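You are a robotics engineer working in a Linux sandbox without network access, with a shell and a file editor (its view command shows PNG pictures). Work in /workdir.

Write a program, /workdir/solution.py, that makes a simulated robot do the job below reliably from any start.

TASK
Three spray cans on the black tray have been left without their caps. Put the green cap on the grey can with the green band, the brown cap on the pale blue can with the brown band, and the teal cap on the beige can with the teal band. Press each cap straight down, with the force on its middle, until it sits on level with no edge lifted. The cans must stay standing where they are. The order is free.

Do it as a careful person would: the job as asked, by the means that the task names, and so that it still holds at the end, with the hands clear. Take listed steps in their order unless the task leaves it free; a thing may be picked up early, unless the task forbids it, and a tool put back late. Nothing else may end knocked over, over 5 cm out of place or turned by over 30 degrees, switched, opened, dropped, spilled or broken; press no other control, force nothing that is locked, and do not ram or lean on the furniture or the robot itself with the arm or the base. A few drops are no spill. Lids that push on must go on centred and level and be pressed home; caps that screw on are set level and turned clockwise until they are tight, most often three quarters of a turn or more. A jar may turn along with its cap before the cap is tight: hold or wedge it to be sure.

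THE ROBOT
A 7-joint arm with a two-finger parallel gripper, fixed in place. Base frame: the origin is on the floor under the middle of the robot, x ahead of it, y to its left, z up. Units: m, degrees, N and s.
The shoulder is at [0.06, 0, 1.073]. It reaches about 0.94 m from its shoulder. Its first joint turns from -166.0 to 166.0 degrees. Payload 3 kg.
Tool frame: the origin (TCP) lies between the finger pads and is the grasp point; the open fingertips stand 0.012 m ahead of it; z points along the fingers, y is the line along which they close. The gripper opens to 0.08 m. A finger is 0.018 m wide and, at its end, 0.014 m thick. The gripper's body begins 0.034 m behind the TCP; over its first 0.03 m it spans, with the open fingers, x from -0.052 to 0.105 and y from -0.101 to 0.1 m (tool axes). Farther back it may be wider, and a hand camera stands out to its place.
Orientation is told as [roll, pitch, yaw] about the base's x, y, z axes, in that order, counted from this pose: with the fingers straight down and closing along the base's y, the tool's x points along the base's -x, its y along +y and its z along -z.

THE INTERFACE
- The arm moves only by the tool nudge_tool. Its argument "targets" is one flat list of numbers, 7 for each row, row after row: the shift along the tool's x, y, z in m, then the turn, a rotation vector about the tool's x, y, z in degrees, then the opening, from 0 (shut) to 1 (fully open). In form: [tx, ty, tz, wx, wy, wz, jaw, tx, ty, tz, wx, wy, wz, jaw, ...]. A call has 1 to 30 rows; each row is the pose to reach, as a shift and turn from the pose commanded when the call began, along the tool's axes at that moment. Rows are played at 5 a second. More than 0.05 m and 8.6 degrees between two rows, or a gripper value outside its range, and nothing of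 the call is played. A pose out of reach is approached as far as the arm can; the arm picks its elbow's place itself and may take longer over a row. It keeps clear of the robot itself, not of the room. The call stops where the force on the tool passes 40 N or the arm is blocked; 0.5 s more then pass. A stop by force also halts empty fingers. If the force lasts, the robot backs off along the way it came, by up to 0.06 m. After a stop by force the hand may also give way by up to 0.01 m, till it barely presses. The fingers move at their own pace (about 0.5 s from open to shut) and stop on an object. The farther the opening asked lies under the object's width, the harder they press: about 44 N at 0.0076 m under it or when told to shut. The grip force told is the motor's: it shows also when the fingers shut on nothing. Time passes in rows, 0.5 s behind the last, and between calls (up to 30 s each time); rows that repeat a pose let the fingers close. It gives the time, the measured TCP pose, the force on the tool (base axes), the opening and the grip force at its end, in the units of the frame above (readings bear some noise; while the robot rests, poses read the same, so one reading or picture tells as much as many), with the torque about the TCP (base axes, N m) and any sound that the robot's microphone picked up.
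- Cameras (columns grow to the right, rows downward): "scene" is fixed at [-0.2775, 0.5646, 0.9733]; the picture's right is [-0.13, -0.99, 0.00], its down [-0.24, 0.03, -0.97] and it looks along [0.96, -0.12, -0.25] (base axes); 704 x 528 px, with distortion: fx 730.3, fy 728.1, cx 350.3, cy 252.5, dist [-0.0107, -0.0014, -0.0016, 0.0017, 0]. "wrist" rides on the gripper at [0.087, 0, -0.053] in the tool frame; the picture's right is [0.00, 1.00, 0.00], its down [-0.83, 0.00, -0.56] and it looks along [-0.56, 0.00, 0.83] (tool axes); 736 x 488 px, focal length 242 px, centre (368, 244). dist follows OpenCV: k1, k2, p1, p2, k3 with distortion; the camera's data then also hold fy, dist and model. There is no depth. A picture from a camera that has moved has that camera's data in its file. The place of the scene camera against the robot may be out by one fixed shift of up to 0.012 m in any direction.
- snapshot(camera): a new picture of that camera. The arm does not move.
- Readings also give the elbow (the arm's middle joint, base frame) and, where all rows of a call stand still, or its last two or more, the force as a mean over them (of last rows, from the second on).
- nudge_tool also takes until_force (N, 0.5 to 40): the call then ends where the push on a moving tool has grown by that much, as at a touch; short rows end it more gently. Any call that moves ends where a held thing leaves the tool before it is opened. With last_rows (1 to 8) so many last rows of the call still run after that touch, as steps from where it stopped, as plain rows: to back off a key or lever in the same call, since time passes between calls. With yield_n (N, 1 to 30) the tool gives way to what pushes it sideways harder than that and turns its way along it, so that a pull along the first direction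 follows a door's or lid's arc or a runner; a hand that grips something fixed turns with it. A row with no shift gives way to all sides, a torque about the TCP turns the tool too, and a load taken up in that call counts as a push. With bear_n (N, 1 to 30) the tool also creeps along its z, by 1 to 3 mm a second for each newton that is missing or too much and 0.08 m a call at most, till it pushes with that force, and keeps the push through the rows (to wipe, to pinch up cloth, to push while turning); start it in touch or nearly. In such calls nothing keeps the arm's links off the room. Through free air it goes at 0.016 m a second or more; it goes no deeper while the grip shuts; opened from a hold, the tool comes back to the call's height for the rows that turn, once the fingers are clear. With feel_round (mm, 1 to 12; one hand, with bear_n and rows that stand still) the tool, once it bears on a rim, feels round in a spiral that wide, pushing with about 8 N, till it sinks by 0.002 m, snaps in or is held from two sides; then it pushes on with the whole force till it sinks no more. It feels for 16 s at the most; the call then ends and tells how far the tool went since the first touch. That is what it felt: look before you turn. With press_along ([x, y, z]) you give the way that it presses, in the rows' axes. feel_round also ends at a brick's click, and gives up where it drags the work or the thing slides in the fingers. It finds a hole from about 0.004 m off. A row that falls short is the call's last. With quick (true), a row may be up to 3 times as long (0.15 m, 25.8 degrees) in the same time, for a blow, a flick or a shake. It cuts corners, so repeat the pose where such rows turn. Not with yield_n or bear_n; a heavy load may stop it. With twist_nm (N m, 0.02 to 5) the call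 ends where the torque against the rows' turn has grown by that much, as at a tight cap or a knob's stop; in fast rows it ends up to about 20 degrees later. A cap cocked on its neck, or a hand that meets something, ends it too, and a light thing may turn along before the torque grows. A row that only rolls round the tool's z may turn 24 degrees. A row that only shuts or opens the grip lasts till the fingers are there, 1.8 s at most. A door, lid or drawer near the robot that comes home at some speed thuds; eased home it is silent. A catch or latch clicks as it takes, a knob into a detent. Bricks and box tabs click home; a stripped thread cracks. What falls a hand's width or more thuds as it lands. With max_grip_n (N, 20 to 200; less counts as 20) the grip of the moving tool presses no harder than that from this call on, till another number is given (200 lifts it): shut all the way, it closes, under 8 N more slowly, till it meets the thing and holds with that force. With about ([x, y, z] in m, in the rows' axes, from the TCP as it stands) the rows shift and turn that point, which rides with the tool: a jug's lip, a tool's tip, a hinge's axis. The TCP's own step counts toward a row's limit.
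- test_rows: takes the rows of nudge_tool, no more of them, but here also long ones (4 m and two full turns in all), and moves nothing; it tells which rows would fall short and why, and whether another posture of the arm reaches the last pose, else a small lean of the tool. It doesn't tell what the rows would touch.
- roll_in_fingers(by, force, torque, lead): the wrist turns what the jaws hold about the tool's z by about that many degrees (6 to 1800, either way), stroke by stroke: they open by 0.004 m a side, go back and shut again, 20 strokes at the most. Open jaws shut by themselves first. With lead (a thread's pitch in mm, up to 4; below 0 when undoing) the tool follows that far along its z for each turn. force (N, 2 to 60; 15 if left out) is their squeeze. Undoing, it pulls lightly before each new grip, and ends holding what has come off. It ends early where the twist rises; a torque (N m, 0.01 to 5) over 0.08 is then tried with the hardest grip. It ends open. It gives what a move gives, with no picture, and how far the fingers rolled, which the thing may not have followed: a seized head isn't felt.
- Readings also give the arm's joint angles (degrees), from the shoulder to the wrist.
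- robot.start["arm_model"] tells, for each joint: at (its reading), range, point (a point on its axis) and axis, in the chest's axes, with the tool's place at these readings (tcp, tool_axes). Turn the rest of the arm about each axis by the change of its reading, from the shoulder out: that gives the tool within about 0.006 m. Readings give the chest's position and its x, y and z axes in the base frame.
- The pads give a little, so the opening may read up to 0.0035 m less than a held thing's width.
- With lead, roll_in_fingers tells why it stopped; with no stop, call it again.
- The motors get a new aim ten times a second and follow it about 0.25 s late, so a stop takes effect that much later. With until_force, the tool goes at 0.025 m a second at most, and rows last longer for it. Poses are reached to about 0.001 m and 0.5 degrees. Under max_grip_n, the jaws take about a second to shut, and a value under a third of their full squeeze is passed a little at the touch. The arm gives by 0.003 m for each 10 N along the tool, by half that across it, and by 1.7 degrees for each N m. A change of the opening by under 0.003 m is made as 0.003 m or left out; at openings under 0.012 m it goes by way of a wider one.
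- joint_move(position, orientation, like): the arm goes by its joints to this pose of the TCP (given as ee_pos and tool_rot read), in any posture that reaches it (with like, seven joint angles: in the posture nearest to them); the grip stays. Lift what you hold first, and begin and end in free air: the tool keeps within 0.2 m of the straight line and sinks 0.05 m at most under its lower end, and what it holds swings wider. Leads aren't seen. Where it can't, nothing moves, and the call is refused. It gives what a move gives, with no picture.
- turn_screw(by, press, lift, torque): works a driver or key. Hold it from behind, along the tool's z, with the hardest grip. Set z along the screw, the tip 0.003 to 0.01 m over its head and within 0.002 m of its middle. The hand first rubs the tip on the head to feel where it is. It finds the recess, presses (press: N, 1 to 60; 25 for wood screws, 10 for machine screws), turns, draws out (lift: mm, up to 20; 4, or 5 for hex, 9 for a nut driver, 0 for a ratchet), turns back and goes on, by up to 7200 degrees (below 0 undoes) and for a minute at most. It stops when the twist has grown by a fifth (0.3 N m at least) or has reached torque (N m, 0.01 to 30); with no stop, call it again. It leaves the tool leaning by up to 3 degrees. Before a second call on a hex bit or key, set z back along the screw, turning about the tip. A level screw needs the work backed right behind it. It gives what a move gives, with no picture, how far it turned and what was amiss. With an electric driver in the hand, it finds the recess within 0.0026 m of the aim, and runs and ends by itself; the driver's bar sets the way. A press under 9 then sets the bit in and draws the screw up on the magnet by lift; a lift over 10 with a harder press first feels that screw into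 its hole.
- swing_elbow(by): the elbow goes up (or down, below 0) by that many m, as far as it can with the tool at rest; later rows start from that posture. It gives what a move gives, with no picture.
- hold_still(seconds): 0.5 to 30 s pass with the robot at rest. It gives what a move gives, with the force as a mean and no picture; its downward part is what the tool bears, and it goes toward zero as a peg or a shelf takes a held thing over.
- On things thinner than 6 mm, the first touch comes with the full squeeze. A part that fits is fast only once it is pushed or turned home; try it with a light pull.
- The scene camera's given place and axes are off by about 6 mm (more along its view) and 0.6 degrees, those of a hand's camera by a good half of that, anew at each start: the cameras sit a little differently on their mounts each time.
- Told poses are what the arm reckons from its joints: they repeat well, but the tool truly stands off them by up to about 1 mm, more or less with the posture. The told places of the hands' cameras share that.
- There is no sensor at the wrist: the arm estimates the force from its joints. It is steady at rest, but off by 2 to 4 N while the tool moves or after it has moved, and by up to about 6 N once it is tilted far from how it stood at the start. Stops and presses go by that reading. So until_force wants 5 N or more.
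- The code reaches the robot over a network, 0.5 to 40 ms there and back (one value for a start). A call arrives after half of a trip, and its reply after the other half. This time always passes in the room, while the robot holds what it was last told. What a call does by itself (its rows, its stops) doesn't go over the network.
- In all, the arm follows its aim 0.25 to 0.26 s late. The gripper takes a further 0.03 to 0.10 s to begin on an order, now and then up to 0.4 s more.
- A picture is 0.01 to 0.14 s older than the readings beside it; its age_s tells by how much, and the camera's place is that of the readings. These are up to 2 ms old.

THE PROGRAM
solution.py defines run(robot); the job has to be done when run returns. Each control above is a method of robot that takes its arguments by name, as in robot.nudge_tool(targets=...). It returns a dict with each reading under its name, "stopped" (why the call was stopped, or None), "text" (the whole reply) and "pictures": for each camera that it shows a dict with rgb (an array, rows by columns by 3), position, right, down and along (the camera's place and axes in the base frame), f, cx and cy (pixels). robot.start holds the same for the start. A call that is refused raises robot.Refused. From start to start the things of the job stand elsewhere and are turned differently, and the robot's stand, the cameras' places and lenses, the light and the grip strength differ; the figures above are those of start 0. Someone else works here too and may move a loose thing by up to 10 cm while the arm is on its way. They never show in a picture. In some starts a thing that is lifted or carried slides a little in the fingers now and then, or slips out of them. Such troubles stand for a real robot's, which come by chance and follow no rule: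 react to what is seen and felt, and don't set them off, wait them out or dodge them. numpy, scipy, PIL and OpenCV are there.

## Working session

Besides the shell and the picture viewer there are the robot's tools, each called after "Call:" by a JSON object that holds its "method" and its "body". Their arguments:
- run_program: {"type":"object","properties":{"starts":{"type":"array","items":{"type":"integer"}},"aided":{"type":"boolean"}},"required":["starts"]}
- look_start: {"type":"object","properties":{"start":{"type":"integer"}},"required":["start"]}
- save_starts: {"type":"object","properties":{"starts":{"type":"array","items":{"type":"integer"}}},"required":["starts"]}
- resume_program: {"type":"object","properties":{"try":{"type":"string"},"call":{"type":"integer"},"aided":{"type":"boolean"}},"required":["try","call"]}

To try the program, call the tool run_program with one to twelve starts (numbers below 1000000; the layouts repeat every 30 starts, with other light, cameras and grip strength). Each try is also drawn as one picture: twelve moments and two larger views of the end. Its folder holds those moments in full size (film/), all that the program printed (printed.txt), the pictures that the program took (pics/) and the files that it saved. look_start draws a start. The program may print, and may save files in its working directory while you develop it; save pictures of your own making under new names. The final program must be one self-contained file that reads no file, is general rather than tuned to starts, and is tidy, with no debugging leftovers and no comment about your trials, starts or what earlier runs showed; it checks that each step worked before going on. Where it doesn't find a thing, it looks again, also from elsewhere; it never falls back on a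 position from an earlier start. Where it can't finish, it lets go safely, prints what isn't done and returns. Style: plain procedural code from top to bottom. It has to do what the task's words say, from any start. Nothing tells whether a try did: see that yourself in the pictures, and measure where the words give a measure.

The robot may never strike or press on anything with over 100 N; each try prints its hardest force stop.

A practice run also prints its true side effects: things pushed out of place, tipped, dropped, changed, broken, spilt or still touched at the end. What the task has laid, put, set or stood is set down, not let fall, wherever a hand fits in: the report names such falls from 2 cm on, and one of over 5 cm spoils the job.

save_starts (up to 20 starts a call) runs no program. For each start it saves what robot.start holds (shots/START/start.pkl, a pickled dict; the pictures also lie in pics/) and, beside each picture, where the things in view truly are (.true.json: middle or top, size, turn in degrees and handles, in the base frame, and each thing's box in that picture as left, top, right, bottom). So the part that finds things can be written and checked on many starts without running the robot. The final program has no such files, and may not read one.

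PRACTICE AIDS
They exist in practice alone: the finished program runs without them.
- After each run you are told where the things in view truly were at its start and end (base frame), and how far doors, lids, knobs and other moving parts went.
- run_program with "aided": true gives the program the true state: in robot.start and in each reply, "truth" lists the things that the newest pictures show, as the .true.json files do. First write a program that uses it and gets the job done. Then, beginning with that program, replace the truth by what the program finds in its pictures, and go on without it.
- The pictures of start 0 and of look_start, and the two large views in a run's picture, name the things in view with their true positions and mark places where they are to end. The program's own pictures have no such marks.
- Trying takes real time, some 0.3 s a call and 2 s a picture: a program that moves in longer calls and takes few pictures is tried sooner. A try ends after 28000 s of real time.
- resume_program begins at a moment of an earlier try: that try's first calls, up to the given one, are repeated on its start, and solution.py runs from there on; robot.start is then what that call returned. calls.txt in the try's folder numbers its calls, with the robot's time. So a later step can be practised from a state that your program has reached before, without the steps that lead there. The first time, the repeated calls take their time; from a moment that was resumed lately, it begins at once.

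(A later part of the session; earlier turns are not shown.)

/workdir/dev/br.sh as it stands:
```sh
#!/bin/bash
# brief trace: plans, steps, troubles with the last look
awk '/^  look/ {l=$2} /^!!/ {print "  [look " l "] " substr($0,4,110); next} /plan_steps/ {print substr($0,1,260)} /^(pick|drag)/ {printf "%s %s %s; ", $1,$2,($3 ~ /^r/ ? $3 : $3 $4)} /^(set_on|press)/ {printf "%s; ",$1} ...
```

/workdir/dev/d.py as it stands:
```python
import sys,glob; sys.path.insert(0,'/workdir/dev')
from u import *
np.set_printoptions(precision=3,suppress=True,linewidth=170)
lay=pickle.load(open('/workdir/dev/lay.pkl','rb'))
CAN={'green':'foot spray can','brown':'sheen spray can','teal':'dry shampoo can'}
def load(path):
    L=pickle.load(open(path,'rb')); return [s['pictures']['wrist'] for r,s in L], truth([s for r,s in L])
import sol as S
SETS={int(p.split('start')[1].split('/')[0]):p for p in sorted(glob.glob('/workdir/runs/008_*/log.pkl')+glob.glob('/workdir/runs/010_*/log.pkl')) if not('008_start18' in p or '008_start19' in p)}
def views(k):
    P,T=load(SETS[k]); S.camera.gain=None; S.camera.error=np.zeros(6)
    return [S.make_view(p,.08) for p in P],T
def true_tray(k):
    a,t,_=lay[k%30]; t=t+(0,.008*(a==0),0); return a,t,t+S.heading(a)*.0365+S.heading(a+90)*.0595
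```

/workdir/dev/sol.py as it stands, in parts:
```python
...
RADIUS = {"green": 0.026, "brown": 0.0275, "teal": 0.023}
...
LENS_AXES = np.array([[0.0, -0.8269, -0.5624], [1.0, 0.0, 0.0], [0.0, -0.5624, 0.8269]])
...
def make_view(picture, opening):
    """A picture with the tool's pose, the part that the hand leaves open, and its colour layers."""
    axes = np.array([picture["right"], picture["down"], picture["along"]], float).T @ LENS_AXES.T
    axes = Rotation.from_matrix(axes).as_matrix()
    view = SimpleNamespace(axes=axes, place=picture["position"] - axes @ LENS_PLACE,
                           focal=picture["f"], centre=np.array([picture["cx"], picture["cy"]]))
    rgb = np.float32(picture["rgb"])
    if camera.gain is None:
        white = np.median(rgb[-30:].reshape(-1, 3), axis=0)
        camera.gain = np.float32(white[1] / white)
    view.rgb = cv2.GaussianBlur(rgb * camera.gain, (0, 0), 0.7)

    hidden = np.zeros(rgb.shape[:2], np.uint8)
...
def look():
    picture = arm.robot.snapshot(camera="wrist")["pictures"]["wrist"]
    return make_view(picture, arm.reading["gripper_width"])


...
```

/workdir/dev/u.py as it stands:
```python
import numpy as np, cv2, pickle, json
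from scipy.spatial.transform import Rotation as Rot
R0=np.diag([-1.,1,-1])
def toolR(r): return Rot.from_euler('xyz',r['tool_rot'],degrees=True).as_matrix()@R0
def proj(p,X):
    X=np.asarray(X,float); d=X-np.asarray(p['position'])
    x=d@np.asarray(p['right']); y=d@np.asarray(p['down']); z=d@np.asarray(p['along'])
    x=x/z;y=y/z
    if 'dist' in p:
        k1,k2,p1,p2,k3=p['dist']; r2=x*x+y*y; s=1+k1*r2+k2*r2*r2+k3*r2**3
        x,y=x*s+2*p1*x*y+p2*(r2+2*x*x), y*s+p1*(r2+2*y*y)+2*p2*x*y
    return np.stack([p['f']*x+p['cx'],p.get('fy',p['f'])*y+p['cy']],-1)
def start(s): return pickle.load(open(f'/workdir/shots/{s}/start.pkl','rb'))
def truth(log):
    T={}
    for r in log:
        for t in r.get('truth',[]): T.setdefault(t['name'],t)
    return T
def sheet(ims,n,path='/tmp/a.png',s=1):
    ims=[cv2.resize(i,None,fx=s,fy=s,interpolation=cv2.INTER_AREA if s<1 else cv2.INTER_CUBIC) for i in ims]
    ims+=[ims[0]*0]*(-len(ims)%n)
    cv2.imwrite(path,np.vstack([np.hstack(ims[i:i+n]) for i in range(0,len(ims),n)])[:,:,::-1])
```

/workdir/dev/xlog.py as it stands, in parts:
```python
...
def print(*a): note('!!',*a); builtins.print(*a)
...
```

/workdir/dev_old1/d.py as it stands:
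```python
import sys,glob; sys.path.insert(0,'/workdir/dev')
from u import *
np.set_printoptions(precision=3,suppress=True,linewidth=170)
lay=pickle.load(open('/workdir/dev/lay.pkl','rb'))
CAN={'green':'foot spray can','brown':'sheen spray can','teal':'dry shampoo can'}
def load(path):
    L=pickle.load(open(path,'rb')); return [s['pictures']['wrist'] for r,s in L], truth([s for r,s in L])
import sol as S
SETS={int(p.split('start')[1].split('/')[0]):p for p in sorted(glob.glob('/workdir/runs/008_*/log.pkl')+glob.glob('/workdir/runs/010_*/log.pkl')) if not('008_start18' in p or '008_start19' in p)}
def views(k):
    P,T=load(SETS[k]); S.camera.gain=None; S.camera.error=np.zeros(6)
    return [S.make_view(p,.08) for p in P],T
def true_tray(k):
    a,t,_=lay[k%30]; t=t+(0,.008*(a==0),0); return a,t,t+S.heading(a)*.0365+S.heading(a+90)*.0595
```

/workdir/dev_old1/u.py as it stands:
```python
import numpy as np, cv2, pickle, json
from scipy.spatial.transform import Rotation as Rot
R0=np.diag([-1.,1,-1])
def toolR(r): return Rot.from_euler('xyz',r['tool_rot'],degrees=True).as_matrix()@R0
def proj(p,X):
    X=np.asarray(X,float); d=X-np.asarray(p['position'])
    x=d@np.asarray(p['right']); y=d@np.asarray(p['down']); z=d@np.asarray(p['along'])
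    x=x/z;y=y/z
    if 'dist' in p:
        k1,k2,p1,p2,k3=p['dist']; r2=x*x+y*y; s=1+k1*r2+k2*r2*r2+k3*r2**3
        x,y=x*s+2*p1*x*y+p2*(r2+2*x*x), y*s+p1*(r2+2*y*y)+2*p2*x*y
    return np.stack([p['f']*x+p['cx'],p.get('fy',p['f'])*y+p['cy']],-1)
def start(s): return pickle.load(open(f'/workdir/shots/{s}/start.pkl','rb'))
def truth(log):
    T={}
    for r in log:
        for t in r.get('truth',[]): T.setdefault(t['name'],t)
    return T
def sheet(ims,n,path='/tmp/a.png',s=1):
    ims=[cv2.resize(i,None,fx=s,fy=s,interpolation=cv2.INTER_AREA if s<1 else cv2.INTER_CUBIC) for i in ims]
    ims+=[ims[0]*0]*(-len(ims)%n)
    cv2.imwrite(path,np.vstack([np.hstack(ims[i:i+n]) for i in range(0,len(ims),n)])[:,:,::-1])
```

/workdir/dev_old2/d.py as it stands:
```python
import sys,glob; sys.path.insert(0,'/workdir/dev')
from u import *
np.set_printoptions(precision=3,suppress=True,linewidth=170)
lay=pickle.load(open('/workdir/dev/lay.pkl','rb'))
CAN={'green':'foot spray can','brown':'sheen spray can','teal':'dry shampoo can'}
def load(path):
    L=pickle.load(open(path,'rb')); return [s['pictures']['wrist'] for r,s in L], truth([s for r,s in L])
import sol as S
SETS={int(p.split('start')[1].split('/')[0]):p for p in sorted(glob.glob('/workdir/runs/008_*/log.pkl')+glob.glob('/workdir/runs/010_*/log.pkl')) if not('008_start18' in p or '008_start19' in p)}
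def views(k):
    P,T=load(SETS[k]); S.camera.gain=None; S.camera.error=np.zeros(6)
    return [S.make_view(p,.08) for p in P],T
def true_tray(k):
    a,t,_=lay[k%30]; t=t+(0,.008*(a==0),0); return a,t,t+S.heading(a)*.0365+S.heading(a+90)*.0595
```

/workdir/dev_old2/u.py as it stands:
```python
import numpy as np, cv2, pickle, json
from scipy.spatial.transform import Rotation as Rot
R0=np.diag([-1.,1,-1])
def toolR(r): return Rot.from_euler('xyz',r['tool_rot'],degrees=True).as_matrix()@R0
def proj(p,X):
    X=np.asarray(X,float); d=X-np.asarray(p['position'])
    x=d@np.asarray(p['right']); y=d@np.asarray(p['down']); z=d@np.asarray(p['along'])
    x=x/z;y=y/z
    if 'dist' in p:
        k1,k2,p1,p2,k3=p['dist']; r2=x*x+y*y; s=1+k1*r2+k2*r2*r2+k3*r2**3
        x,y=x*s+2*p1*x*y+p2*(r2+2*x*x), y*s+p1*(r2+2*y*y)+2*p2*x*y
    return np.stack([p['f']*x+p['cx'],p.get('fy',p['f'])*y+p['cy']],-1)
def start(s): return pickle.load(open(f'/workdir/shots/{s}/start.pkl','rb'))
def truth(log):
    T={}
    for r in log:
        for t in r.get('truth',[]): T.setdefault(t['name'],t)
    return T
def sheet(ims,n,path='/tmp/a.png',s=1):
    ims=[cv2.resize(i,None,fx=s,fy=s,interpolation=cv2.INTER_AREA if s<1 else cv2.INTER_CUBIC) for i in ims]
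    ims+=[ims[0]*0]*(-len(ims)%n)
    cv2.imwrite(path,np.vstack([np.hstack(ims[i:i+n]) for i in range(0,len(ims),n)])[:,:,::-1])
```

Call:
{"method": "run_program", "body": {"starts": [61,67,69,70,71,72,73,74], "aided": true}}

```text
start 61: the program ran to its end; ended at 475 s after 290 calls; force stops 0; side effects: none; picture: runs/016_start61/film.png
truly, at the start (base frame, m): foot spray can middle [0.349, 0.678, 0.649], turned 65.0 degrees; sheen spray can middle [0.527, 0.54, 0.644], turned 125.0 degrees; dry shampoo can middle [0.361, 0.569, 0.643], turned 54.0 degrees; dry shampoo can button middle [0.361, 0.569, 0.727], slid to -0.0 (shut 0.0, open 0.003); sheen spray can button middle [0.527, 0.54, 0.73], slid to -0.0 (shut 0.0, open 0.003); foot spray can button middle [0.349, 0.678, 0.74], slid to -0.0 (shut 0.0, open 0.003); toothbrush middle [0.353, 0.727, 0.664], turned 12.0 degrees; dental floss box middle [0.262, 0.661, 0.583], turned 47.0 degrees; toothbrush middle [0.323, 0.74, 0.664], turned -60.0 degrees; dry shampoo can cap middle [0.499, 0.612, 0.588], turned 45.0 degrees; toothbrush middle [0.375, 0.751, 0.664], turned 85.0 degrees; toothbrush middle [0.326, 0.772, 0.664], turned -131.0 degrees; toothbrush middle [0.357, 0.779, 0.664], turned 157.0 degrees
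truly, at the end (base frame, m): foot spray can middle [0.349, 0.679, 0.649], turned 65.0 degrees; sheen spray can middle [0.526, 0.539, 0.644], turned 125.0 degrees; dry shampoo can middle [0.362, 0.569, 0.643], turned 54.0 degrees; sheen spray can cap middle [0.526, 0.539, 0.735], turned 44.0 degrees; dry shampoo can cap middle [0.362, 0.569, 0.729], turned 45.0 degrees; foam cleanser bottle pump middle [0.587, 0.721, 0.731], slid to -0.0 (shut 0.0, open 0.014); body oil spray spray button middle [0.652, 0.722, 0.764], slid to -0.0 (shut 0.0, open 0.005); foot spray can cap middle [0.349, 0.679, 0.745], turned -179.0 degrees; sun lotion bottle flip lid middle [0.549, 0.764, 0.747], turned to -0.0 degrees (shut 0.0, open 150.0); leave-in spray spray button middle [0.699, 0.695, 0.759], slid to -0.0 (shut 0.0, open 0.005); setting spray can cap middle [0.505, 0.797, 0.719], turned 5.0 degrees; foam cleanser bottle middle [0.59, 0.721, 0.634], turned -85.0 degrees; body oil spray middle [0.652, 0.722, 0.658], turned 35.0 degrees; sun lotion bottle middle [0.549, 0.764, 0.654], turned -5.0 degrees; leave-in spray middle [0.699, 0.695, 0.656], turned -115.0 degrees; toothbrush middle [0.354, 0.727, 0.664], turned 12.0 degrees
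truly, parts that move: dry shampoo can button slides from 0 (shut) to 3 (open) mm: -0 at the start, -0 to -0 on the way, -0 at the end; sheen spray can button slides from 0 (shut) to 3 (open) mm: -0 at the start, -0 to -0 on the way, -0 at the end; foot spray can button slides from 0 (shut) to 3 (open) mm: -0 at the start, -0 to -0 on the way, -0 at the end; sun lotion bottle flip lid turns from 0 (shut) to 150 (open) degrees: -0 at the start, -0 to -0 on the way, -0 at the end; face mist bottle spray button slides from 0 (shut) to 5 (open) mm: -0 at the start, -0 to -0 on the way, -0 at the end; foam cleanser bottle pump slides from 0 (shut) to 14 (open) mm: -0 at the start, -0 to -0 on the way, -0 at the end; body oil spray spray button slides from 0 (shut) to 5 (open) mm: -0 at the start, -0 to -0 on the way, -0 at the end; leave-in spray spray button slides from 0 (shut) to 5 (open) mm: -0 at the start, -0 to -0 on the way, -0 at the end

start 67: the program ran to its end; ended at 234 s after 156 calls; force stops 0; side effects: none; picture: runs/016_start67/film.png
truly, at the start (base frame, m): foot spray can middle [0.333, 0.534, 0.649], turned 113.0 degrees; sheen spray can middle [0.453, 0.363, 0.644], turned 101.0 degrees; dry shampoo can middle [0.366, 0.441, 0.643], turned 159.0 degrees; sheen spray can button middle [0.453, 0.363, 0.73], slid to -0.0 (shut 0.0, open 0.003); dry shampoo can button middle [0.366, 0.441, 0.727], slid to -0.0 (shut 0.0, open 0.003); foot spray can button middle [0.333, 0.534, 0.74], slid to -0.0 (shut 0.0, open 0.003); sheen spray can cap middle [0.589, 0.498, 0.592], turned 45.0 degrees; dry shampoo can cap middle [0.463, 0.506, 0.588], turned 45.0 degrees; leave-in spray spray button middle [0.664, 0.588, 0.759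], slid to -0.0 (shut 0.0, open 0.005); foam cleanser bottle pump middle [0.552, 0.615, 0.731], slid to -0.0 (shut 0.0, open 0.014); body oil spray spray button middle [0.617, 0.616, 0.764], slid to -0.0 (shut 0.0, open 0.005)
truly, at the end (base frame, m): foot spray can middle [0.334, 0.534, 0.649], turned 114.0 degrees; sheen spray can middle [0.453, 0.365, 0.644], turned 100.0 degrees; dry shampoo can middle [0.366, 0.441, 0.643], turned 159.0 degrees; sheen spray can cap middle [0.453, 0.365, 0.735], turned 46.0 degrees; dry shampoo can cap middle [0.366, 0.441, 0.729], turned 38.0 degrees; foot spray can cap middle [0.334, 0.534, 0.745], turned 49.0 degrees; foam cleanser bottle pump middle [0.552, 0.615, 0.731], slid to -0.0 (shut 0.0, open 0.014); body oil spray spray button middle [0.617, 0.616, 0.764], slid to -0.0 (shut 0.0, open 0.005); sun lotion bottle flip lid middle [0.514, 0.658, 0.747], turned to -0.0 degrees (shut 0.0, open 150.0); leave-in spray spray button middle [0.664, 0.588, 0.759], slid to -0.0 (shut 0.0, open 0.005); setting spray can cap middle [0.469, 0.691, 0.719], turned 5.0 degrees; foam cleanser bottle middle [0.555, 0.615, 0.634], turned -85.0 degrees; toothbrush middle [0.339, 0.645, 0.664], turned 85.0 degrees; body oil spray middle [0.617, 0.616, 0.658], turned 35.0 degrees; sun lotion bottle middle [0.514, 0.658, 0.654], turned -5.0 degrees; toothbrush middle [0.287, 0.634, 0.664], turned -60.0 degrees
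truly, parts that move: sheen spray can button slides from 0 (shut) to 3 (open) mm: -0 at the start, -0 to -0 on the way, -0 at the end; dry shampoo can button slides from 0 (shut) to 3 (open) mm: -0 at the start, -0 to -0 on the way, -0 at the end; foot spray can button slides from 0 (shut) to 3 (open) mm: -0 at the start, -0 to -0 on the way, -0 at the end; leave-in spray spray button slides from 0 (shut) to 5 (open) mm: -0 at the start, -0 to -0 on the way, -0 at the end; foam cleanser bottle pump slides from 0 (shut) to 14 (open) mm: -0 at the start, -0 to -0 on the way, -0 at the end; body oil spray spray button slides from 0 (shut) to 5 (open) mm: -0 at the start, -0 to -0 on the way, -0 at the end; sun lotion bottle flip lid turns from 0 (shut) to 150 (open) degrees: -0 at the start, -0 to -0 on the way, -0 at the end; face mist bottle spray button slides from 0 (shut) to 5 (open) mm: -0 at the start, -0 to -0 on the way, -0 at the end

start 69: the program ran to its end; ended at 414 s after 250 calls; force stops 0; side effects: dry shampoo can/cap was dropped, not set down; picture: runs/016_start69/film.png
truly, at the start (base frame, m): foot spray can middle [0.289, 0.561, 0.649], turned -18.0 degrees; sheen spray can middle [0.405, 0.385, 0.644], turned 21.0 degrees; dry shampoo can middle [0.332, 0.469, 0.643], turned 65.0 degrees; foot spray can button middle [0.289, 0.561, 0.74], slid to -0.0 (shut 0.0, open 0.003); dry shampoo can button middle [0.332, 0.469, 0.727], slid to -0.0 (shut 0.0, open 0.003); sheen spray can button middle [0.405, 0.385, 0.73], slid to -0.0 (shut 0.0, open 0.003); dental floss box middle [0.192, 0.59, 0.583], turned 47.0 degrees; toothbrush middle [0.252, 0.669, 0.664], turned -60.0 degrees; toothbrush middle [0.282, 0.656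, 0.664], turned 12.0 degrees
truly, at the end (base frame, m): foot spray can middle [0.29, 0.56, 0.649], turned -18.0 degrees; sheen spray can middle [0.405, 0.385, 0.644], turned 21.0 degrees; dry shampoo can middle [0.333, 0.469, 0.643], turned 65.0 degrees; sheen spray can cap middle [0.405, 0.385, 0.735], turned 52.0 degrees; dry shampoo can cap middle [0.333, 0.469, 0.729], turned 57.0 degrees; foot spray can cap middle [0.29, 0.56, 0.745], turned 44.0 degrees; foam cleanser bottle pump middle [0.517, 0.65, 0.731], slid to -0.0 (shut 0.0, open 0.014); body oil spray spray button middle [0.581, 0.651, 0.764], slid to -0.0 (shut 0.0, open 0.005); sun lotion bottle flip lid middle [0.479, 0.694, 0.747], turned to -0.0 degrees (shut 0.0, open 150.0); leave-in spray spray button middle [0.629, 0.624, 0.759], slid to -0.0 (shut 0.0, open 0.005); toothbrush middle [0.282, 0.656, 0.664], turned 12.0 degrees; toothbrush middle [0.304, 0.681, 0.664], turned 85.0 degrees; setting spray can cap middle [0.434, 0.726, 0.719], turned 5.0 degrees; foam cleanser bottle middle [0.52, 0.651, 0.634], turned -85.0 degrees; toothbrush middle [0.252, 0.669, 0.664], turned -60.0 degrees; sun lotion bottle middle [0.479, 0.694, 0.654], turned -5.0 degrees
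truly, parts that move: foot spray can button slides from 0 (shut) to 3 (open) mm: -0 at the start, -0 to -0 on the way, -0 at the end; dry shampoo can button slides from 0 (shut) to 3 (open) mm: -0 at the start, -0 to -0 on the way, -0 at the end; sheen spray can button slides from 0 (shut) to 3 (open) mm: -0 at the start, -0 to -0 on the way, -0 at the end; face mist bottle spray button slides from 0 (shut) to 5 (open) mm: -0 at the start, -0 to -0 on the way, -0 at the end; basin tap lever turns from 0 (shut) to 26 (open) degrees: -0 at the start, -0 to -0 on the way, -0 at the end; basin tap heat collar turns from -45 (shut) to 45 (open) degrees: 0 at the start, 0 to 0 on the way, 0 at the end; sun lotion bottle flip lid turns from 0 (shut) to 150 (open) degrees: -0 at the start, -0 to -0 on the way, -0 at the end; foam cleanser bottle pump slides from 0 (shut) to 14 (open) mm: -0 at the start, -0 to -0 on the way, -0 at the end
Looking again: stopped in row 9: the held thing left the tool; the commanded pose is now the measured one
Looking again: stopped in row 7: the held thing left the tool; the commanded pose is now the measured one
Looking again: the teal cap is not seen on its can

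start 70: the program ran to its end; ended at 231 s after 157 calls; force stops 0; side effects: none; picture: runs/016_start70/film.png
truly, at the start (base frame, m): foot spray can middle [0.357, 0.627, 0.649], turned 92.0 degrees; sheen spray can middle [0.46, 0.474, 0.644], turned -179.0 degrees; dry shampoo can middle [0.406, 0.539, 0.643], turned 116.0 degrees; dry shampoo can button middle [0.406, 0.539, 0.727], slid to -0.0 (shut 0.0, open 0.003); foot spray can button middle [0.357, 0.627, 0.74], slid to -0.0 (shut 0.0, open 0.003); sheen spray can button middle [0.46, 0.474, 0.73], slid to -0.0 (shut 0.0, open 0.003); toothbrush middle [0.318, 0.692, 0.664], turned 12.0 degrees; toothbrush middle [0.287, 0.705, 0.664], turned -60.0 degrees; dental floss box middle [0.227, 0.626, 0.583], turned 47.0 degrees; toothbrush middle [0.29, 0.737, 0.664], turned -131.0 degrees; toothbrush middle [0.339, 0.716, 0.664], turned 85.0 degrees; toothbrush middle [0.322, 0.744, 0.664], turned 157.0 degrees; face mist bottle spray button middle [0.366, 0.783, 0.724], slid to -0.0 (shut 0.0, open 0.005)
truly, at the end (base frame, m): foot spray can middle [0.357, 0.628, 0.649], turned 92.0 degrees; sheen spray can middle [0.46, 0.475, 0.644], turned -179.0 degrees; dry shampoo can middle [0.406, 0.539, 0.643], turned 116.0 degrees; sheen spray can cap middle [0.46, 0.475, 0.735], turned 45.0 degrees; dry shampoo can cap middle [0.406, 0.539, 0.729], turned 46.0 degrees; foot spray can cap middle [0.357, 0.628, 0.745], turned 30.0 degrees; foam cleanser bottle pump middle [0.552, 0.686, 0.731], slid to -0.0 (shut 0.0, open 0.014); body oil spray spray button middle [0.617, 0.686, 0.764], slid to -0.0 (shut 0.0, open 0.005); sun lotion bottle flip lid middle [0.514, 0.729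, 0.747], turned to -0.0 degrees (shut 0.0, open 150.0); leave-in spray spray button middle [0.664, 0.659, 0.759], slid to -0.0 (shut 0.0, open 0.005); setting spray can cap middle [0.469, 0.761, 0.719], turned 5.0 degrees; toothbrush middle [0.318, 0.692, 0.664], turned 12.0 degrees; foam cleanser bottle middle [0.555, 0.686, 0.634], turned -85.0 degrees; toothbrush middle [0.339, 0.716, 0.664], turned 85.0 degrees; sun lotion bottle middle [0.514, 0.729, 0.654], turned -5.0 degrees; body oil spray middle [0.617, 0.686, 0.658], turned 35.0 degrees
truly, parts that move: dry shampoo can button slides from 0 (shut) to 3 (open) mm: -0 at the start, -0 to -0 on the way, -0 at the end; foot spray can button slides from 0 (shut) to 3 (open) mm: -0 at the start, -0 to -0 on the way, -0 at the end; sheen spray can button slides from 0 (shut) to 3 (open) mm: -0 at the start, -0 to -0 on the way, -0 at the end; face mist bottle spray button slides from 0 (shut) to 5 (open) mm: -0 at the start, -0 to -0 on the way, -0 at the end; sun lotion bottle flip lid turns from 0 (shut) to 150 (open) degrees: -0 at the start, -0 to -0 on the way, -0 at the end; foam cleanser bottle pump slides from 0 (shut) to 14 (open) mm: -0 at the start, -0 to -0 on the way, -0 at the end; body oil spray spray button slides from 0 (shut) to 5 (open) mm: -0 at the start, -0 to -0 on the way, -0 at the end; leave-in spray spray button slides from 0 (shut) to 5 (open) mm: -0 at the start, -0 to -0 on the way, -0 at the end

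start 71: the program ran to its end; ended at 334 s after 207 calls; force stops 0; side effects: none; picture: runs/016_start71/film.png
truly, at the start (base frame, m): foot spray can middle [0.386, 0.658, 0.649], turned -20.0 degrees; sheen spray can middle [0.508, 0.484, 0.644], turned -34.0 degrees; dry shampoo can middle [0.394, 0.548, 0.643], turned 87.0 degrees; dry shampoo can button middle [0.394, 0.548, 0.727], slid to -0.0 (shut 0.0, open 0.003); foot spray can button middle [0.386, 0.658, 0.74], slid to -0.0 (shut 0.0, open 0.003); sheen spray can button middle [0.508, 0.484, 0.73], slid to -0.0 (shut 0.0, open 0.003)
truly, at the end (base frame, m): foot spray can middle [0.386, 0.659, 0.649], turned -20.0 degrees; sheen spray can middle [0.508, 0.484, 0.644], turned -34.0 degrees; dry shampoo can middle [0.395, 0.549, 0.643], turned 87.0 degrees; sheen spray can cap middle [0.508, 0.484, 0.735], turned 47.0 degrees; dry shampoo can cap middle [0.395, 0.549, 0.729], turned 45.0 degrees; foot spray can cap middle [0.386, 0.659, 0.745], turned 45.0 degrees; foam cleanser bottle pump middle [0.588, 0.721, 0.731], slid to -0.0 (shut 0.0, open 0.014); body oil spray spray button middle [0.652, 0.722, 0.764], slid to -0.0 (shut 0.0, open 0.005); leave-in spray spray button middle [0.699, 0.694, 0.759], slid to -0.0 (shut 0.0, open 0.005); sun lotion bottle flip lid middle [0.549, 0.764, 0.747], turned to -0.0 degrees (shut 0.0, open 150.0); setting spray can cap middle [0.505, 0.797, 0.719], turned 5.0 degrees; foam cleanser bottle middle [0.59, 0.721, 0.634], turned -85.0 degrees; body oil spray middle [0.652, 0.722, 0.658], turned 35.0 degrees; toothbrush middle [0.375, 0.751, 0.664], turned 85.0 degrees; sun lotion bottle middle [0.549, 0.764, 0.654],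 turned -5.0 degrees; leave-in spray middle [0.699, 0.694, 0.656], turned -115.0 degrees
truly, parts that move: dry shampoo can button slides from 0 (shut) to 3 (open) mm: -0 at the start, -0 to -0 on the way, -0 at the end; foot spray can button slides from 0 (shut) to 3 (open) mm: -0 at the start, -0 to -0 on the way, -0 at the end; sheen spray can button slides from 0 (shut) to 3 (open) mm: -0 at the start, -0 to -0 on the way, -0 at the end; sun lotion bottle flip lid turns from 0 (shut) to 150 (open) degrees: -0 at the start, -0 to -0 on the way, -0 at the end; face mist bottle spray button slides from 0 (shut) to 5 (open) mm: -0 at the start, -0 to -0 on the way, -0 at the end; foam cleanser bottle pump slides from 0 (shut) to 14 (open) mm: -0 at the start, -0 to -0 on the way, -0 at the end; body oil spray spray button slides from 0 (shut) to 5 (open) mm: -0 at the start, -0 to -0 on the way, -0 at the end; leave-in spray spray button slides from 0 (shut) to 5 (open) mm: -0 at the start, -0 to -0 on the way, -0 at the end

start 72: the program ran to its end; ended at 225 s after 154 calls; force stops 0; side effects: none; picture: runs/016_start72/film.png
truly, at the start (base frame, m): foot spray can middle [0.279, 0.678, 0.649], turned 65.0 degrees; sheen spray can middle [0.414, 0.48, 0.644], turned -119.0 degrees; dry shampoo can middle [0.354, 0.646, 0.643], turned 147.0 degrees; sheen spray can button middle [0.414, 0.48, 0.73], slid to -0.0 (shut 0.0, open 0.003); dry shampoo can button middle [0.354, 0.646, 0.727], slid to -0.0 (shut 0.0, open 0.003); foot spray can button middle [0.279, 0.678, 0.74], slid to -0.0 (shut 0.0, open 0.003); dry shampoo can cap middle [0.428, 0.612, 0.588], turned 45.0 degrees; sheen spray can cap middle [0.554, 0.604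, 0.592], turned 45.0 degrees
truly, at the end (base frame, m): foot spray can middle [0.279, 0.678, 0.649], turned 65.0 degrees; sheen spray can middle [0.414, 0.48, 0.644], turned -119.0 degrees; dry shampoo can middle [0.354, 0.645, 0.643], turned 147.0 degrees; sheen spray can cap middle [0.414, 0.48, 0.735], turned 45.0 degrees; dry shampoo can cap middle [0.354, 0.645, 0.729], turned 100.0 degrees; foot spray can cap middle [0.279, 0.678, 0.745], turned 57.0 degrees; foam cleanser bottle pump middle [0.517, 0.721, 0.731], slid to -0.0 (shut 0.0, open 0.014); body oil spray spray button middle [0.581, 0.722, 0.764], slid to -0.0 (shut 0.0, open 0.005); sun lotion bottle flip lid middle [0.479, 0.764, 0.747], turned to -0.0 degrees (shut 0.0, open 150.0); leave-in spray spray button middle [0.629, 0.694, 0.759], slid to -0.0 (shut 0.0, open 0.005); toothbrush middle [0.283, 0.727, 0.664], turned 12.0 degrees; setting spray can cap middle [0.434, 0.797, 0.719], turned 5.0 degrees; toothbrush middle [0.304, 0.751, 0.664], turned 85.0 degrees; foam cleanser bottle middle [0.52, 0.721, 0.634], turned -85.0 degrees; toothbrush middle [0.252, 0.74, 0.664], turned -60.0 degrees; sun lotion bottle middle [0.479, 0.764, 0.654], turned -5.0 degrees
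truly, parts that move: sheen spray can button slides from 0 (shut) to 3 (open) mm: -0 at the start, -0 to -0 on the way, -0 at the end; dry shampoo can button slides from 0 (shut) to 3 (open) mm: -0 at the start, -0 to -0 on the way, -0 at the end; foot spray can button slides from 0 (shut) to 3 (open) mm: -0 at the start, -0 to -0 on the way, -0 at the end; sun lotion bottle flip lid turns from 0 (shut) to 150 (open) degrees: -0 at the start, -0 to -0 on the way, -0 at the end; face mist bottle spray button slides from 0 (shut) to 5 (open) mm: -0 at the start, -0 to -0 on the way, -0 at the end; foam cleanser bottle pump slides from 0 (shut) to 14 (open) mm: -0 at the start, -0 to -0 on the way, -0 at the end; body oil spray spray button slides from 0 (shut) to 5 (open) mm: -0 at the start, -0 to -0 on the way, -0 at the end; leave-in spray spray button slides from 0 (shut) to 5 (open) mm: -0 at the start, -0 to -0 on the way, -0 at the end

start 73: the program ran to its end; ended at 338 s after 218 calls; force stops 0; side effects: none; picture: runs/016_start73/film.png
truly, at the start (base frame, m): foot spray can middle [0.314, 0.643, 0.649], turned 65.0 degrees; sheen spray can middle [0.477, 0.494, 0.644], turned -145.0 degrees; dry shampoo can middle [0.351, 0.555, 0.643], turned -55.0 degrees; foot spray can button middle [0.314, 0.643, 0.74], slid to -0.0 (shut 0.0, open 0.003); basin tap lever middle [-0.248, 0.79, 0.914], turned to -0.0 degrees (shut 0.0, open 26.0); basin tap heat collar middle [-0.244, 0.8, 0.889], turned to 0.0 degrees (shut -45.0, open 45.0); dry shampoo can button middle [0.351, 0.555, 0.727], slid to -0.0 (shut 0.0, open 0.003); rinsing cup middle [-0.327, 0.711, 0.868], turned 45.0 degrees; toothbrush middle [0.287, 0.705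, 0.664], turned -60.0 degrees; dental floss box middle [0.227, 0.626, 0.583], turned 47.0 degrees; toothbrush middle [0.29, 0.737, 0.664], turned -131.0 degrees; toothbrush middle [0.318, 0.692, 0.664], turned 12.0 degrees; toothbrush middle [0.322, 0.744, 0.664], turned 157.0 degrees; toothbrush middle [0.339, 0.716, 0.664], turned 85.0 degrees
truly, at the end (base frame, m): foot spray can middle [0.314, 0.642, 0.649], turned 65.0 degrees; sheen spray can middle [0.478, 0.495, 0.644], turned -145.0 degrees; dry shampoo can middle [0.351, 0.555, 0.643], turned -55.0 degrees; sheen spray can cap middle [0.478, 0.495, 0.735], turned 44.0 degrees; dry shampoo can cap middle [0.351, 0.555, 0.729], turned 44.0 degrees; foam cleanser bottle pump middle [0.552, 0.686, 0.731], slid to -0.0 (shut 0.0, open 0.014); foot spray can cap middle [0.314, 0.642, 0.745], turned 65.0 degrees; body oil spray spray button middle [0.617, 0.686, 0.764], slid to -0.0 (shut 0.0, open 0.005); sun lotion bottle flip lid middle [0.514, 0.729, 0.747], turned to -0.0 degrees (shut 0.0, open 150.0); leave-in spray spray button middle [0.664, 0.659, 0.759], slid to -0.0 (shut 0.0, open 0.005); setting spray can cap middle [0.469, 0.761, 0.719], turned 5.0 degrees; foam cleanser bottle middle [0.555, 0.686, 0.634], turned -85.0 degrees; body oil spray middle [0.617, 0.686, 0.658], turned 35.0 degrees; toothbrush middle [0.318, 0.692, 0.664], turned 12.0 degrees; sun lotion bottle middle [0.514, 0.729, 0.654], turned -5.0 degrees; toothbrush middle [0.339, 0.716, 0.664], turned 85.0 degrees
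truly, parts that move: foot spray can button slides from 0 (shut) to 3 (open) mm: -0 at the start, -0 to -0 on the way, -0 at the end; basin tap lever turns from 0 (shut) to 26 (open) degrees: -0 at the start, -0 to -0 on the way, -0 at the end; basin tap heat collar turns from -45 (shut) to 45 (open) degrees: 0 at the start, 0 to 0 on the way, 0 at the end; dry shampoo can button slides from 0 (shut) to 3 (open) mm: -0 at the start, -0 to -0 on the way, -0 at the end; sheen spray can button slides from 0 (shut) to 3 (open) mm: -0 at the start, -0 to -0 on the way, -0 at the end; face mist bottle spray button slides from 0 (shut) to 5 (open) mm: -0 at the start, -0 to -0 on the way, -0 at the end; sun lotion bottle flip lid turns from 0 (shut) to 150 (open) degrees: -0 at the start, -0 to -0 on the way, -0 at the end; foam cleanser bottle pump slides from 0 (shut) to 14 (open) mm: -0 at the start, -0 to -0 on the way, -0 at the end
Looking again: stopped in row 4: the held thing left the tool; the commanded pose is now the measured one

start 74: the program ran to its end; ended at 405 s after 254 calls; force stops 0; side effects: none; picture: runs/016_start74/film.png
truly, at the start (base frame, m): foot spray can middle [0.314, 0.643, 0.649], turned 65.0 degrees; sheen spray can middle [0.516, 0.495, 0.644], turned -61.0 degrees; dry shampoo can middle [0.383, 0.565, 0.643], turned -35.0 degrees; sheen spray can button middle [0.516, 0.495, 0.73], slid to -0.0 (shut 0.0, open 0.003)
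truly, at the end (base frame, m): foot spray can middle [0.314, 0.643, 0.649], turned 65.0 degrees; sheen spray can middle [0.516, 0.495, 0.644], turned -61.0 degrees; dry shampoo can middle [0.382, 0.565, 0.643], turned -35.0 degrees; sheen spray can cap middle [0.516, 0.495, 0.735], turned 44.0 degrees; dry shampoo can cap middle [0.382, 0.565, 0.729], turned 45.0 degrees; foam cleanser bottle pump middle [0.552, 0.686, 0.731], slid to -0.0 (shut 0.0, open 0.014); body oil spray spray button middle [0.617, 0.686, 0.764], slid to -0.0 (shut 0.0, open 0.005); leave-in spray spray button middle [0.664, 0.659, 0.759], slid to -0.0 (shut 0.0, open 0.005); sun lotion bottle flip lid middle [0.514, 0.729, 0.747], turned to -0.0 degrees (shut 0.0, open 150.0); foot spray can cap middle [0.314, 0.643, 0.745], turned 35.0 degrees; body oil spray middle [0.617, 0.686, 0.658], turned 35.0 degrees; foam cleanser bottle middle [0.555, 0.686, 0.634], turned -85.0 degrees; setting spray can cap middle [0.47, 0.761, 0.719], turned 5.0 degrees; leave-in spray middle [0.664, 0.659, 0.656], turned -115.0 degrees; sun lotion bottle middle [0.514, 0.729, 0.654], turned -5.0 degrees; toothbrush middle [0.319, 0.692, 0.664], turned 12.0 degrees
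truly, parts that move: sheen spray can button slides from 0 (shut) to 3 (open) mm: -0 at the start, -0 to -0 on the way, -0 at the end; dry shampoo can button slides from 0 (shut) to 3 (open) mm: -0 at the start, -0 to -0 on the way, -0 at the end; foot spray can button slides from 0 (shut) to 3 (open) mm: -0 at the start, -0 to -0 on the way, -0 at the end; face mist bottle spray button slides from 0 (shut) to 5 (open) mm: -0 at the start, -0 to -0 on the way, -0 at the end; sun lotion bottle flip lid turns from 0 (shut) to 150 (open) degrees: -0 at the start, -0 to -0 on the way, -0 at the end; foam cleanser bottle pump slides from 0 (shut) to 14 (open) mm: -0 at the start, -0 to -0 on the way, -0 at the end; body oil spray spray button slides from 0 (shut) to 5 (open) mm: -0 at the start, -0 to -0 on the way, -0 at the end; leave-in spray spray button slides from 0 (shut) to 5 (open) mm: -0 at the start, -0 to -0 on the way, -0 at the end
Looking again: stopped in row 4: the held thing left the tool; the commanded pose is now the measured one
Looking again: stopped in row 6: the held thing left the tool; the commanded pose is now the measured one
```

```bash
cd /workdir; for s in 61 67 69 70 71 72 73 74; do echo == $s; dev/br.sh runs/016_start$s | grep -v plan_steps | cut -c1-330; done; grep -n -B22 -A6 'not seen on its can' runs/016_start69/trace.txt | cut -c1-150; cat runs/016_start69/printed.txt | head -30
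```

```text
== 61
drag brown [-10.5,26.2]r11; [11.2,10.4] drag brown [-33.0,4.6]r10; [10.7,9.6] drag brown [-21.1,4.8]r11; [9.1,10.7] pick brown r11; [8.0] set_on_can; press; cpu 108.77017486
== 67
pick green r11; [9.5] set_on_can; press; pick teal r11; [12.7] set_on_can; press; pick brown r7; [7.0] set_on_can; press; cpu 34.252387444
== 69
pick green r11; [8.8] set_on_can; press; pick teal r11; [13.2]   [look 22]  play 9 [427.4,541.4,825.4] F[0.7,1.2,-1.3] w0.0332 stopped in row 9: the held thing left the tool; the commanded pose is  ['heard: thud']
  [look 22] Looking again: stopped in row 9: the held thing left the tool; the commanded pose is now the measured one
pick teal r11; [13.9]   [look 35]  play 9 [431.6,493.9,791.0] F[1.2,1.0,-0.9] w0.0248 stopped in row 7: the held thing left the tool; the commanded pose is  ['heard: thud']
  [look 35] Looking again: stopped in row 7: the held thing left the tool; the commanded pose is now the measured one
pick teal r12; [13.4] set_on_can; press;   [look 52] Looking again: the teal cap is not seen on its can
pick brown r7; [5.2] set_on_can; press; cpu 61.454368541
== 70
pick teal r11; [11.1] set_on_can; press; pick green r8; [7.3] set_on_can; press; pick brown r7; [6.8] set_on_can; press; cpu 28.004531763000003
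== 71
pick teal r13; [12.3] set_on_can; press; drag green [-44.1,-2.9]r10; [14.8,10.2] pick green r11; [10.9] set_on_can; press; drag brown [-29.6,24.7]r11; [11.9,10.3] drag brown [-29.8,-0.3]r11; [21.3,10.9] pick brown r11; [13.0] set_on_can; press; cpu 62.208477083999995
== 72
pick teal r11; [11.6] set_on_can; press; pick green r10; [9.4] set_on_can; press; pick brown r7; [7.1] set_on_can; press; cpu 29.366973506
== 73
pick teal r11; [11.0] set_on_can; press; drag green [-24.3,0.7]r13; [12.5,12.7] drag brown [-35.4,24.5]r11; [10.9,10.9] pick green r11; [10.3] set_on_can;   [look 31]  play 6 [400.2,624.8,850.6] F[-0.2,1.9,-0.2] w0.0000 stopped in row 4: the held thing left the tool; the commanded pose is  ['heard: thud']
  [look 31] Looking again: stopped in row 4: the held thing left the tool; the commanded pose is now the measured one
pick green r11; [11.1] set_on_can; press; pick brown r11; [11.7] set_on_can; press; cpu 54.761710917
== 74
pick teal r11; [11.6] set_on_can; press; pick green r7; [6.8] set_on_can;   [look 23]  play 6 [403.9,627.8,851.3] F[0.7,-0.8,-0.3] w0.0331 stopped in row 4: the held thing left the tool; the commanded pose is  ['heard: thud']
  [look 23] Looking again: stopped in row 4: the held thing left the tool; the commanded pose is now the measured one
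drag green [-1.9,-47.9]r11; [11.0,13.1] drag brown [-17.0,38.5]r9; [7.6,8.4] pick brown r11; [9.5]   [look 44]  play 9 [549.1,582.6,745.5] F[0.4,0.9,0.1] w0.0348 stopped in row 6: the held thing left the tool; the commanded pose is  ['heard: thud']
  [look 44] Looking again: stopped in row 6: the held thing left the tool; the commanded pose is now the measured one
pick green r11; [9.9] set_on_can; press; pick brown r11; [11.1] set_on_can; press; cpu 68.226905713
198-  fit_cap teal d[-0.9,0.4,-0.4] tilt0.8 q0.46 | err [0.8,-0.1,0.3] tilt 0.5 true 0
199-  play 5 [332.9,470.8,850.2] F[0.3,0.7,0.2] w0.0484  
200-  look 50
201-  fit_cap teal d[-0.7,0.4,-0.5] tilt9.4 q0.39 | err [0.2,-1.0,0.3] tilt 9.4 true 0
202-  fit_outlines [0.79] [1.0,-0.0,0.0]
203-  play 3 [333.2,473.4,850.9] F[1.3,1.0,-1.0] w0.0484  
204-  play 5 [332.8,473.9,785.4] F[0.4,2.4,-0.7] w0.0484  
205-  look 51
206-  fit_cap teal d[-0.3,0.5,-0.2] tilt1.6 q0.32 | err [1.1,-1.2,0.7] tilt 1.2 true 9
207-  fit_cap teal d[-6.6,-0.4,25.5] tilt45.6 q0.32 | err [-2.1,-10.9,-23.8] tilt 45.3 true 9
208-  play 1 [332.7,473.7,785.5] F[0.3,2.5,-0.9] w0.0484  
209-  play 7 [333.0,473.5,758.4] F[1.0,0.5,0.7] w0.0484  
210-  play 1 [332.6,473.5,758.2] F[1.0,0.5,0.6] w0.0484  
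211-  play 5 [332.5,473.8,743.9] F[2.3,0.3,1.7] w0.0484 stopped in row 5: the force on the tool changed by as much as was aske 
212-  play 3 [332.2,472.8,743.6] F[1.8,0.3,-0.6] w0.0564  
213-  play 3 [332.0,473.4,788.6] F[1.1,0.9,-0.8] w0.0564  
214-press teal
215-  play 3 [332.0,473.2,850.2] F[0.9,0.6,-1.4] w0.0564  
216-  play 3 [333.0,470.3,851.0] F[0.3,0.1,0.4] w0.0564  
217-  play 4 [333.0,469.8,803.6] F[0.4,0.4,1.4] w0.0564  
218-  look 52
219-  fit_cap teal d[-0.7,-0.9,-0.1] tilt1.2 q0.26 | err [0.1,-1.1,-1.0] tilt 1.2 true 0
220:!! Looking again: the teal cap is not seen on its can
221-back_off 
222-  play 3 [332.7,469.0,850.7] F[2.5,0.8,-1.5] w0.0564  
223-  play 3 [332.8,469.3,850.6] F[2.5,0.8,-1.6] w0.0564  
224-  play 3 [332.8,469.3,850.6] F[2.5,0.8,-1.6] w0.0800  
225-  play 30 [312.9,553.8,979.2] F[1.4,-0.5,-1.6] w0.0800  
226-  play 5 [310.0,566.4,1000.5] F[2.0,-0.5,-0.5] w0.0800  
Looking again: stopped in row 9: the held thing left the tool; the commanded pose is now the measured one
Looking again: stopped in row 7: the held thing left the tool; the commanded pose is now the measured one
Looking again: the teal cap is not seen on its can
```

```bash
cd /workdir; cat > dev/hist.py <<'E'
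import pickle,sys
L=pickle.load(open(sys.argv[1]+'/log.pkl','rb')); last={}
for i,(r,s) in enumerate(L):
    for t in s.get('truth',[]):
        if len(sys.argv)<3 or sys.argv[2] in t['name']:
            k=(t['centre'],t['tilt'],t['yaw'])
            if t['name'] in last and (max(abs(a-b) for a,b in zip(last[t['name']][0],k[0]))>.0015 or abs(last[t['name']][1]-k[1])>1): print(i,'t%.0f'%r['time_s'],t['name'],*k)
            last[t['name']]=k
E
python dev/hist.py runs/016_start69 'can cap'; grep -v '^  look\|best_place' runs/016_start69/trace.txt | awk '/^pick teal/{p=1;c=0} p{print; c++} c>12{p=0}' | cut -c1-200; grep -n 'left the\|thud' runs/016_start69/calls.txt | cut -c1-300; ls runs/016_start69
```

```text
15 t67 foot spray can cap [0.488, 0.586, 0.836] 0 45.0
16 t71 foot spray can cap [0.29, 0.56, 0.835] 1 45.0
17 t73 foot spray can cap [0.29, 0.56, 0.791] 0 45.0
18 t83 foot spray can cap [0.29, 0.56, 0.746] 0 44.0
24 t139 dry shampoo can cap [0.431, 0.494, 0.588] 0 19.0
37 t213 dry shampoo can cap [0.437, 0.492, 0.588] 0 17.0
49 t271 dry shampoo can cap [0.437, 0.492, 0.839] 0 17.0
50 t275 dry shampoo can cap [0.333, 0.47, 0.839] 0 47.0
51 t279 dry shampoo can cap [0.332, 0.471, 0.774] 9 57.0
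52 t292 dry shampoo can cap [0.332, 0.47, 0.73] 0 57.0
68 t377 sheen spray can cap [0.554, 0.533, 0.827] 0 45.0
69 t381 sheen spray can cap [0.406, 0.384, 0.828] 1 45.0
70 t383 sheen spray can cap [0.405, 0.385, 0.78] 0 45.0
71 t393 sheen spray can cap [0.405, 0.385, 0.736] 0 52.0
pick teal  r11 [128, 0, 0, -100]
  play 1 [289.8,561.6,850.6] F[1.2,-0.5,-1.7] w0.0800  
  play 12 [428.9,541.1,851.2] F[0.7,-1.3,-0.6] w0.0800  
  play 3 [429.3,541.1,850.5] F[0.7,-1.1,-0.5] w0.0560  
  play 4 [428.7,541.1,730.4] F[2.0,-0.7,-0.6] w0.0560  
  play 3 [428.5,539.6,640.6] F[0.7,0.3,0.1] w0.0560  
  fit_cap teal d[-1.5,0.2,0.0] tilt0.0 q0.52 | err [-0.4,0.0,0.1] tilt 0.0 true 0
  room [13.2] q7 [-98.3] stretch [0.6299]
  play 9 [427.4,541.3,601.1] F[2.2,-0.5,1.6] w0.0560  
  play 3 [427.3,541.3,600.9] F[2.2,-0.5,1.6] w0.0472  
  play 9 [427.4,541.4,825.4] F[0.7,1.2,-1.3] w0.0332 stopped in row 9: the held thing left the tool; the commanded pose is  ['heard: thud']
!! Looking again: stopped in row 9: the held thing left the tool; the commanded pose is now the measured one
back_off 
pick teal  r11 [182, 0, 0, -174]
  play 30 [427.0,503.5,850.7] F[1.1,1.7,-0.5] w0.0796  
  play 3 [432.5,493.3,850.5] F[1.3,0.4,-0.7] w0.0796  
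  play 3 [432.2,494.7,851.0] F[1.9,0.2,0.9] w0.0560  
  play 4 [431.8,494.0,730.4] F[0.8,-0.2,0.2] w0.0560  
  play 3 [432.1,494.1,640.4] F[1.1,-0.6,0.5] w0.0560  
  fit_cap teal d[-0.4,-0.3,0.0] tilt0.0 q0.39 | err [0.6,-0.2,0.1] tilt 0.0 true 0
  room [13.9] q7 [-171.3] stretch [0.5928]
  play 8 [431.1,494.1,600.5] F[2.1,-1.0,1.0] w0.0560  
  play 3 [431.1,494.1,600.6] F[2.0,-1.0,1.0] w0.0484  
  play 9 [431.6,493.9,791.0] F[1.2,1.0,-0.9] w0.0248 stopped in row 7: the held thing left the tool; the commanded pose is  ['heard: thud']
!! Looking again: stopped in row 7: the held thing left the tool; the commanded pose is now the measured one
back_off 
pick teal  r12 [168, 0, 0, -160]
  play 30 [434.3,500.1,850.5] F[0.1,2.4,-1.6] w0.0800  
  play 3 [438.7,492.6,850.7] F[1.4,0.5,-0.4] w0.0800  
  play 3 [438.7,492.6,850.7] F[1.0,1.0,-1.1] w0.0560  
  play 4 [437.8,493.1,730.3] F[1.5,-0.5,0.1] w0.0560  
  play 3 [437.7,492.7,640.4] F[2.3,0.7,-1.1] w0.0560  
  fit_cap teal d[-0.3,-0.1,0.0] tilt0.0 q0.49 | err [1.2,0.6,0.1] tilt 0.0 true 0
  room [13.4] q7 [-157.9] stretch [0.5955]
  play 8 [438.0,493.1,600.8] F[0.3,0.4,1.4] w0.0560  
  play 3 [438.0,493.0,600.8] F[0.3,0.5,1.6] w0.0484  
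  play 9 [438.1,492.7,851.2] F[1.0,0.6,-0.7] w0.0484  
set_on_can teal
  fit_cap teal d[-0.9,0.4,-0.4] tilt0.8 q0.46 | err [0.8,-0.1,0.3] tilt 0.5 true 0
calls.txt
film
film.png
log.pkl
pics
printed.txt
solution.py
states.pkl
trace.txt
```

```bash
cd /workdir/dev; cat > inhand.py <<'E'
from d import *
for p in sorted(sum([glob.glob('/workdir/runs/'+a) for a in sys.argv[1:]],[])):
    L=pickle.load(open(p+'/log.pkl','rb')); out={}; 
    for i,(r,s) in enumerate(L):
        pic=s['pictures']['wrist']; axes=np.array([pic["right"], pic["down"], pic["along"]], float).T @ S.LENS_AXES.T; place=pic['position']-axes@S.LENS_PLACE
        for n in S.NAMES:
            for t in s['truth']:
                if t['name']==CAN[n]+' cap' and np.linalg.norm(t['centre']-place)<.035 and abs(r['gripper_width']-2*S.RADIUS[n])<.004:
                    out.setdefault(n,[]).append(np.r_[((t['centre']-place)@axes*1000),t['tilt']].round().astype(int).tolist())
    print(p.split('/')[-1],' '.join('%s%s'%(n[0],str(o[:4]).replace(' ','')) for n,o in out.items()))
E
python inhand.py '015_*' '016_*'; cd ..; tail -n +1 runs/016_start69/calls.txt | sed -n '68,74p;108,114p' | cut -c1-250
```

```text
015_start60 g[[6,-1,22,1],[4,-1,21,2],[5,-1,22,2]] t[[-2,2,12,4],[-2,1,14,5],[-1,2,14,2]] b[[-7,-2,16,1],[-7,-1,15,6],[-7,-1,15,9]]
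015_start61 t[[2,0,14,0],[1,0,14,1],[2,0,15,1]]
015_start63 t[[1,-1,15,0],[2,0,14,6],[2,-1,14,0]] g[[2,-1,22,1],[3,0,22,8],[3,-1,22,11]] b[[11,0,22,0],[10,0,22,0],[10,0,22,0]]
015_start64 t[[-1,0,14,0],[-1,0,13,0],[-2,0,14,0]] g[[2,0,25,0],[2,1,25,1],[2,-1,25,1]] b[[1,0,18,0],[1,0,18,0],[0,0,18,0]]
015_start65 t[[-2,0,15,0],[-1,0,16,1],[-1,0,15,1]] b[[-3,0,20,0],[-3,1,19,1],[-3,0,19,1]] g[[-4,0,26,0],[-4,0,26,0],[-3,0,26,0]]
015_start66 t[[1,-1,11,0],[0,-1,12,21],[0,-1,12,33],[0,0,13,31]] g[[2,0,21,0],[2,0,21,1],[2,0,22,1]] b[[-10,-1,17,0],[-11,0,16,2],[-10,0,16,2]]
016_start61 t[[4,0,12,0],[4,0,12,1],[3,0,12,1]] g[[-4,-1,18,0],[-5,-1,18,1],[-4,-1,18,0]] b[[3,0,21,0],[3,0,21,1],[2,0,20,1]]
016_start67 g[[6,1,14,0],[6,1,14,1],[5,1,14,1]] t[[0,1,11,0],[0,0,11,0],[0,0,11,1]] b[[-13,-1,18,0],[-13,-1,18,0],[-14,-1,18,1]]
016_start69 g[[7,1,13,0],[7,1,13,1],[8,0,13,0]] t[[-1,0,12,0],[-1,0,12,0],[-1,-1,12,9]] b[[12,0,20,0],[12,1,20,1],[11,1,19,0]]
016_start70 t[[0,0,21,0],[-1,0,21,1],[0,0,21,1]] g[[5,-2,21,0],[6,-2,20,0],[5,-2,21,1]] b[[-11,0,16,0],[-12,-1,16,1],[-12,-1,16,1]]
016_start71 t[[-1,1,15,0],[0,0,14,0],[0,0,16,1]] g[[6,1,24,0],[6,1,23,1],[6,1,23,1]] b[[1,1,18,0],[1,1,18,1],[0,0,18,1]]
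016_start72 t[[-1,-1,13,0],[0,-1,13,0],[0,-1,13,0]] g[[0,-1,19,0],[0,0,20,0],[-1,0,19,1]] b[[-13,0,16,0],[-12,0,17,0],[-12,0,16,0]]
016_start73 t[[-2,1,12,0],[-2,0,13,0],[-1,1,12,1]] g[[1,1,15,0],[0,0,16,0],[-1,0,16,0],[0,1,17,1]] b[[-1,1,16,0],[-1,0,15,1],[-1,1,16,1]]
016_start74 t[[-1,0,13,0],[-1,0,13,0],[-2,0,13,1]] g[[-1,-1,20,0],[1,-2,14,1],[0,-1,14,0],[0,-2,14,1]] b[[2,-1,21,0],[1,-1,22,0],[2,-1,22,1]]
68 107.0 s joint_move
69 109.0 s nudge_tool
70 109.0 s snapshot
71 114.5 s nudge_tool
72 114.5 s snapshot
73 118.7 s nudge_tool
74 118.8 s snapshot
108 189.7 s nudge_tool
109 189.7 s snapshot
110 192.9 s nudge_tool
111 194.5 s nudge_tool
112 196.9 s nudge_tool
113 198.1 s nudge_tool
114 199.2 s nudge_tool
```

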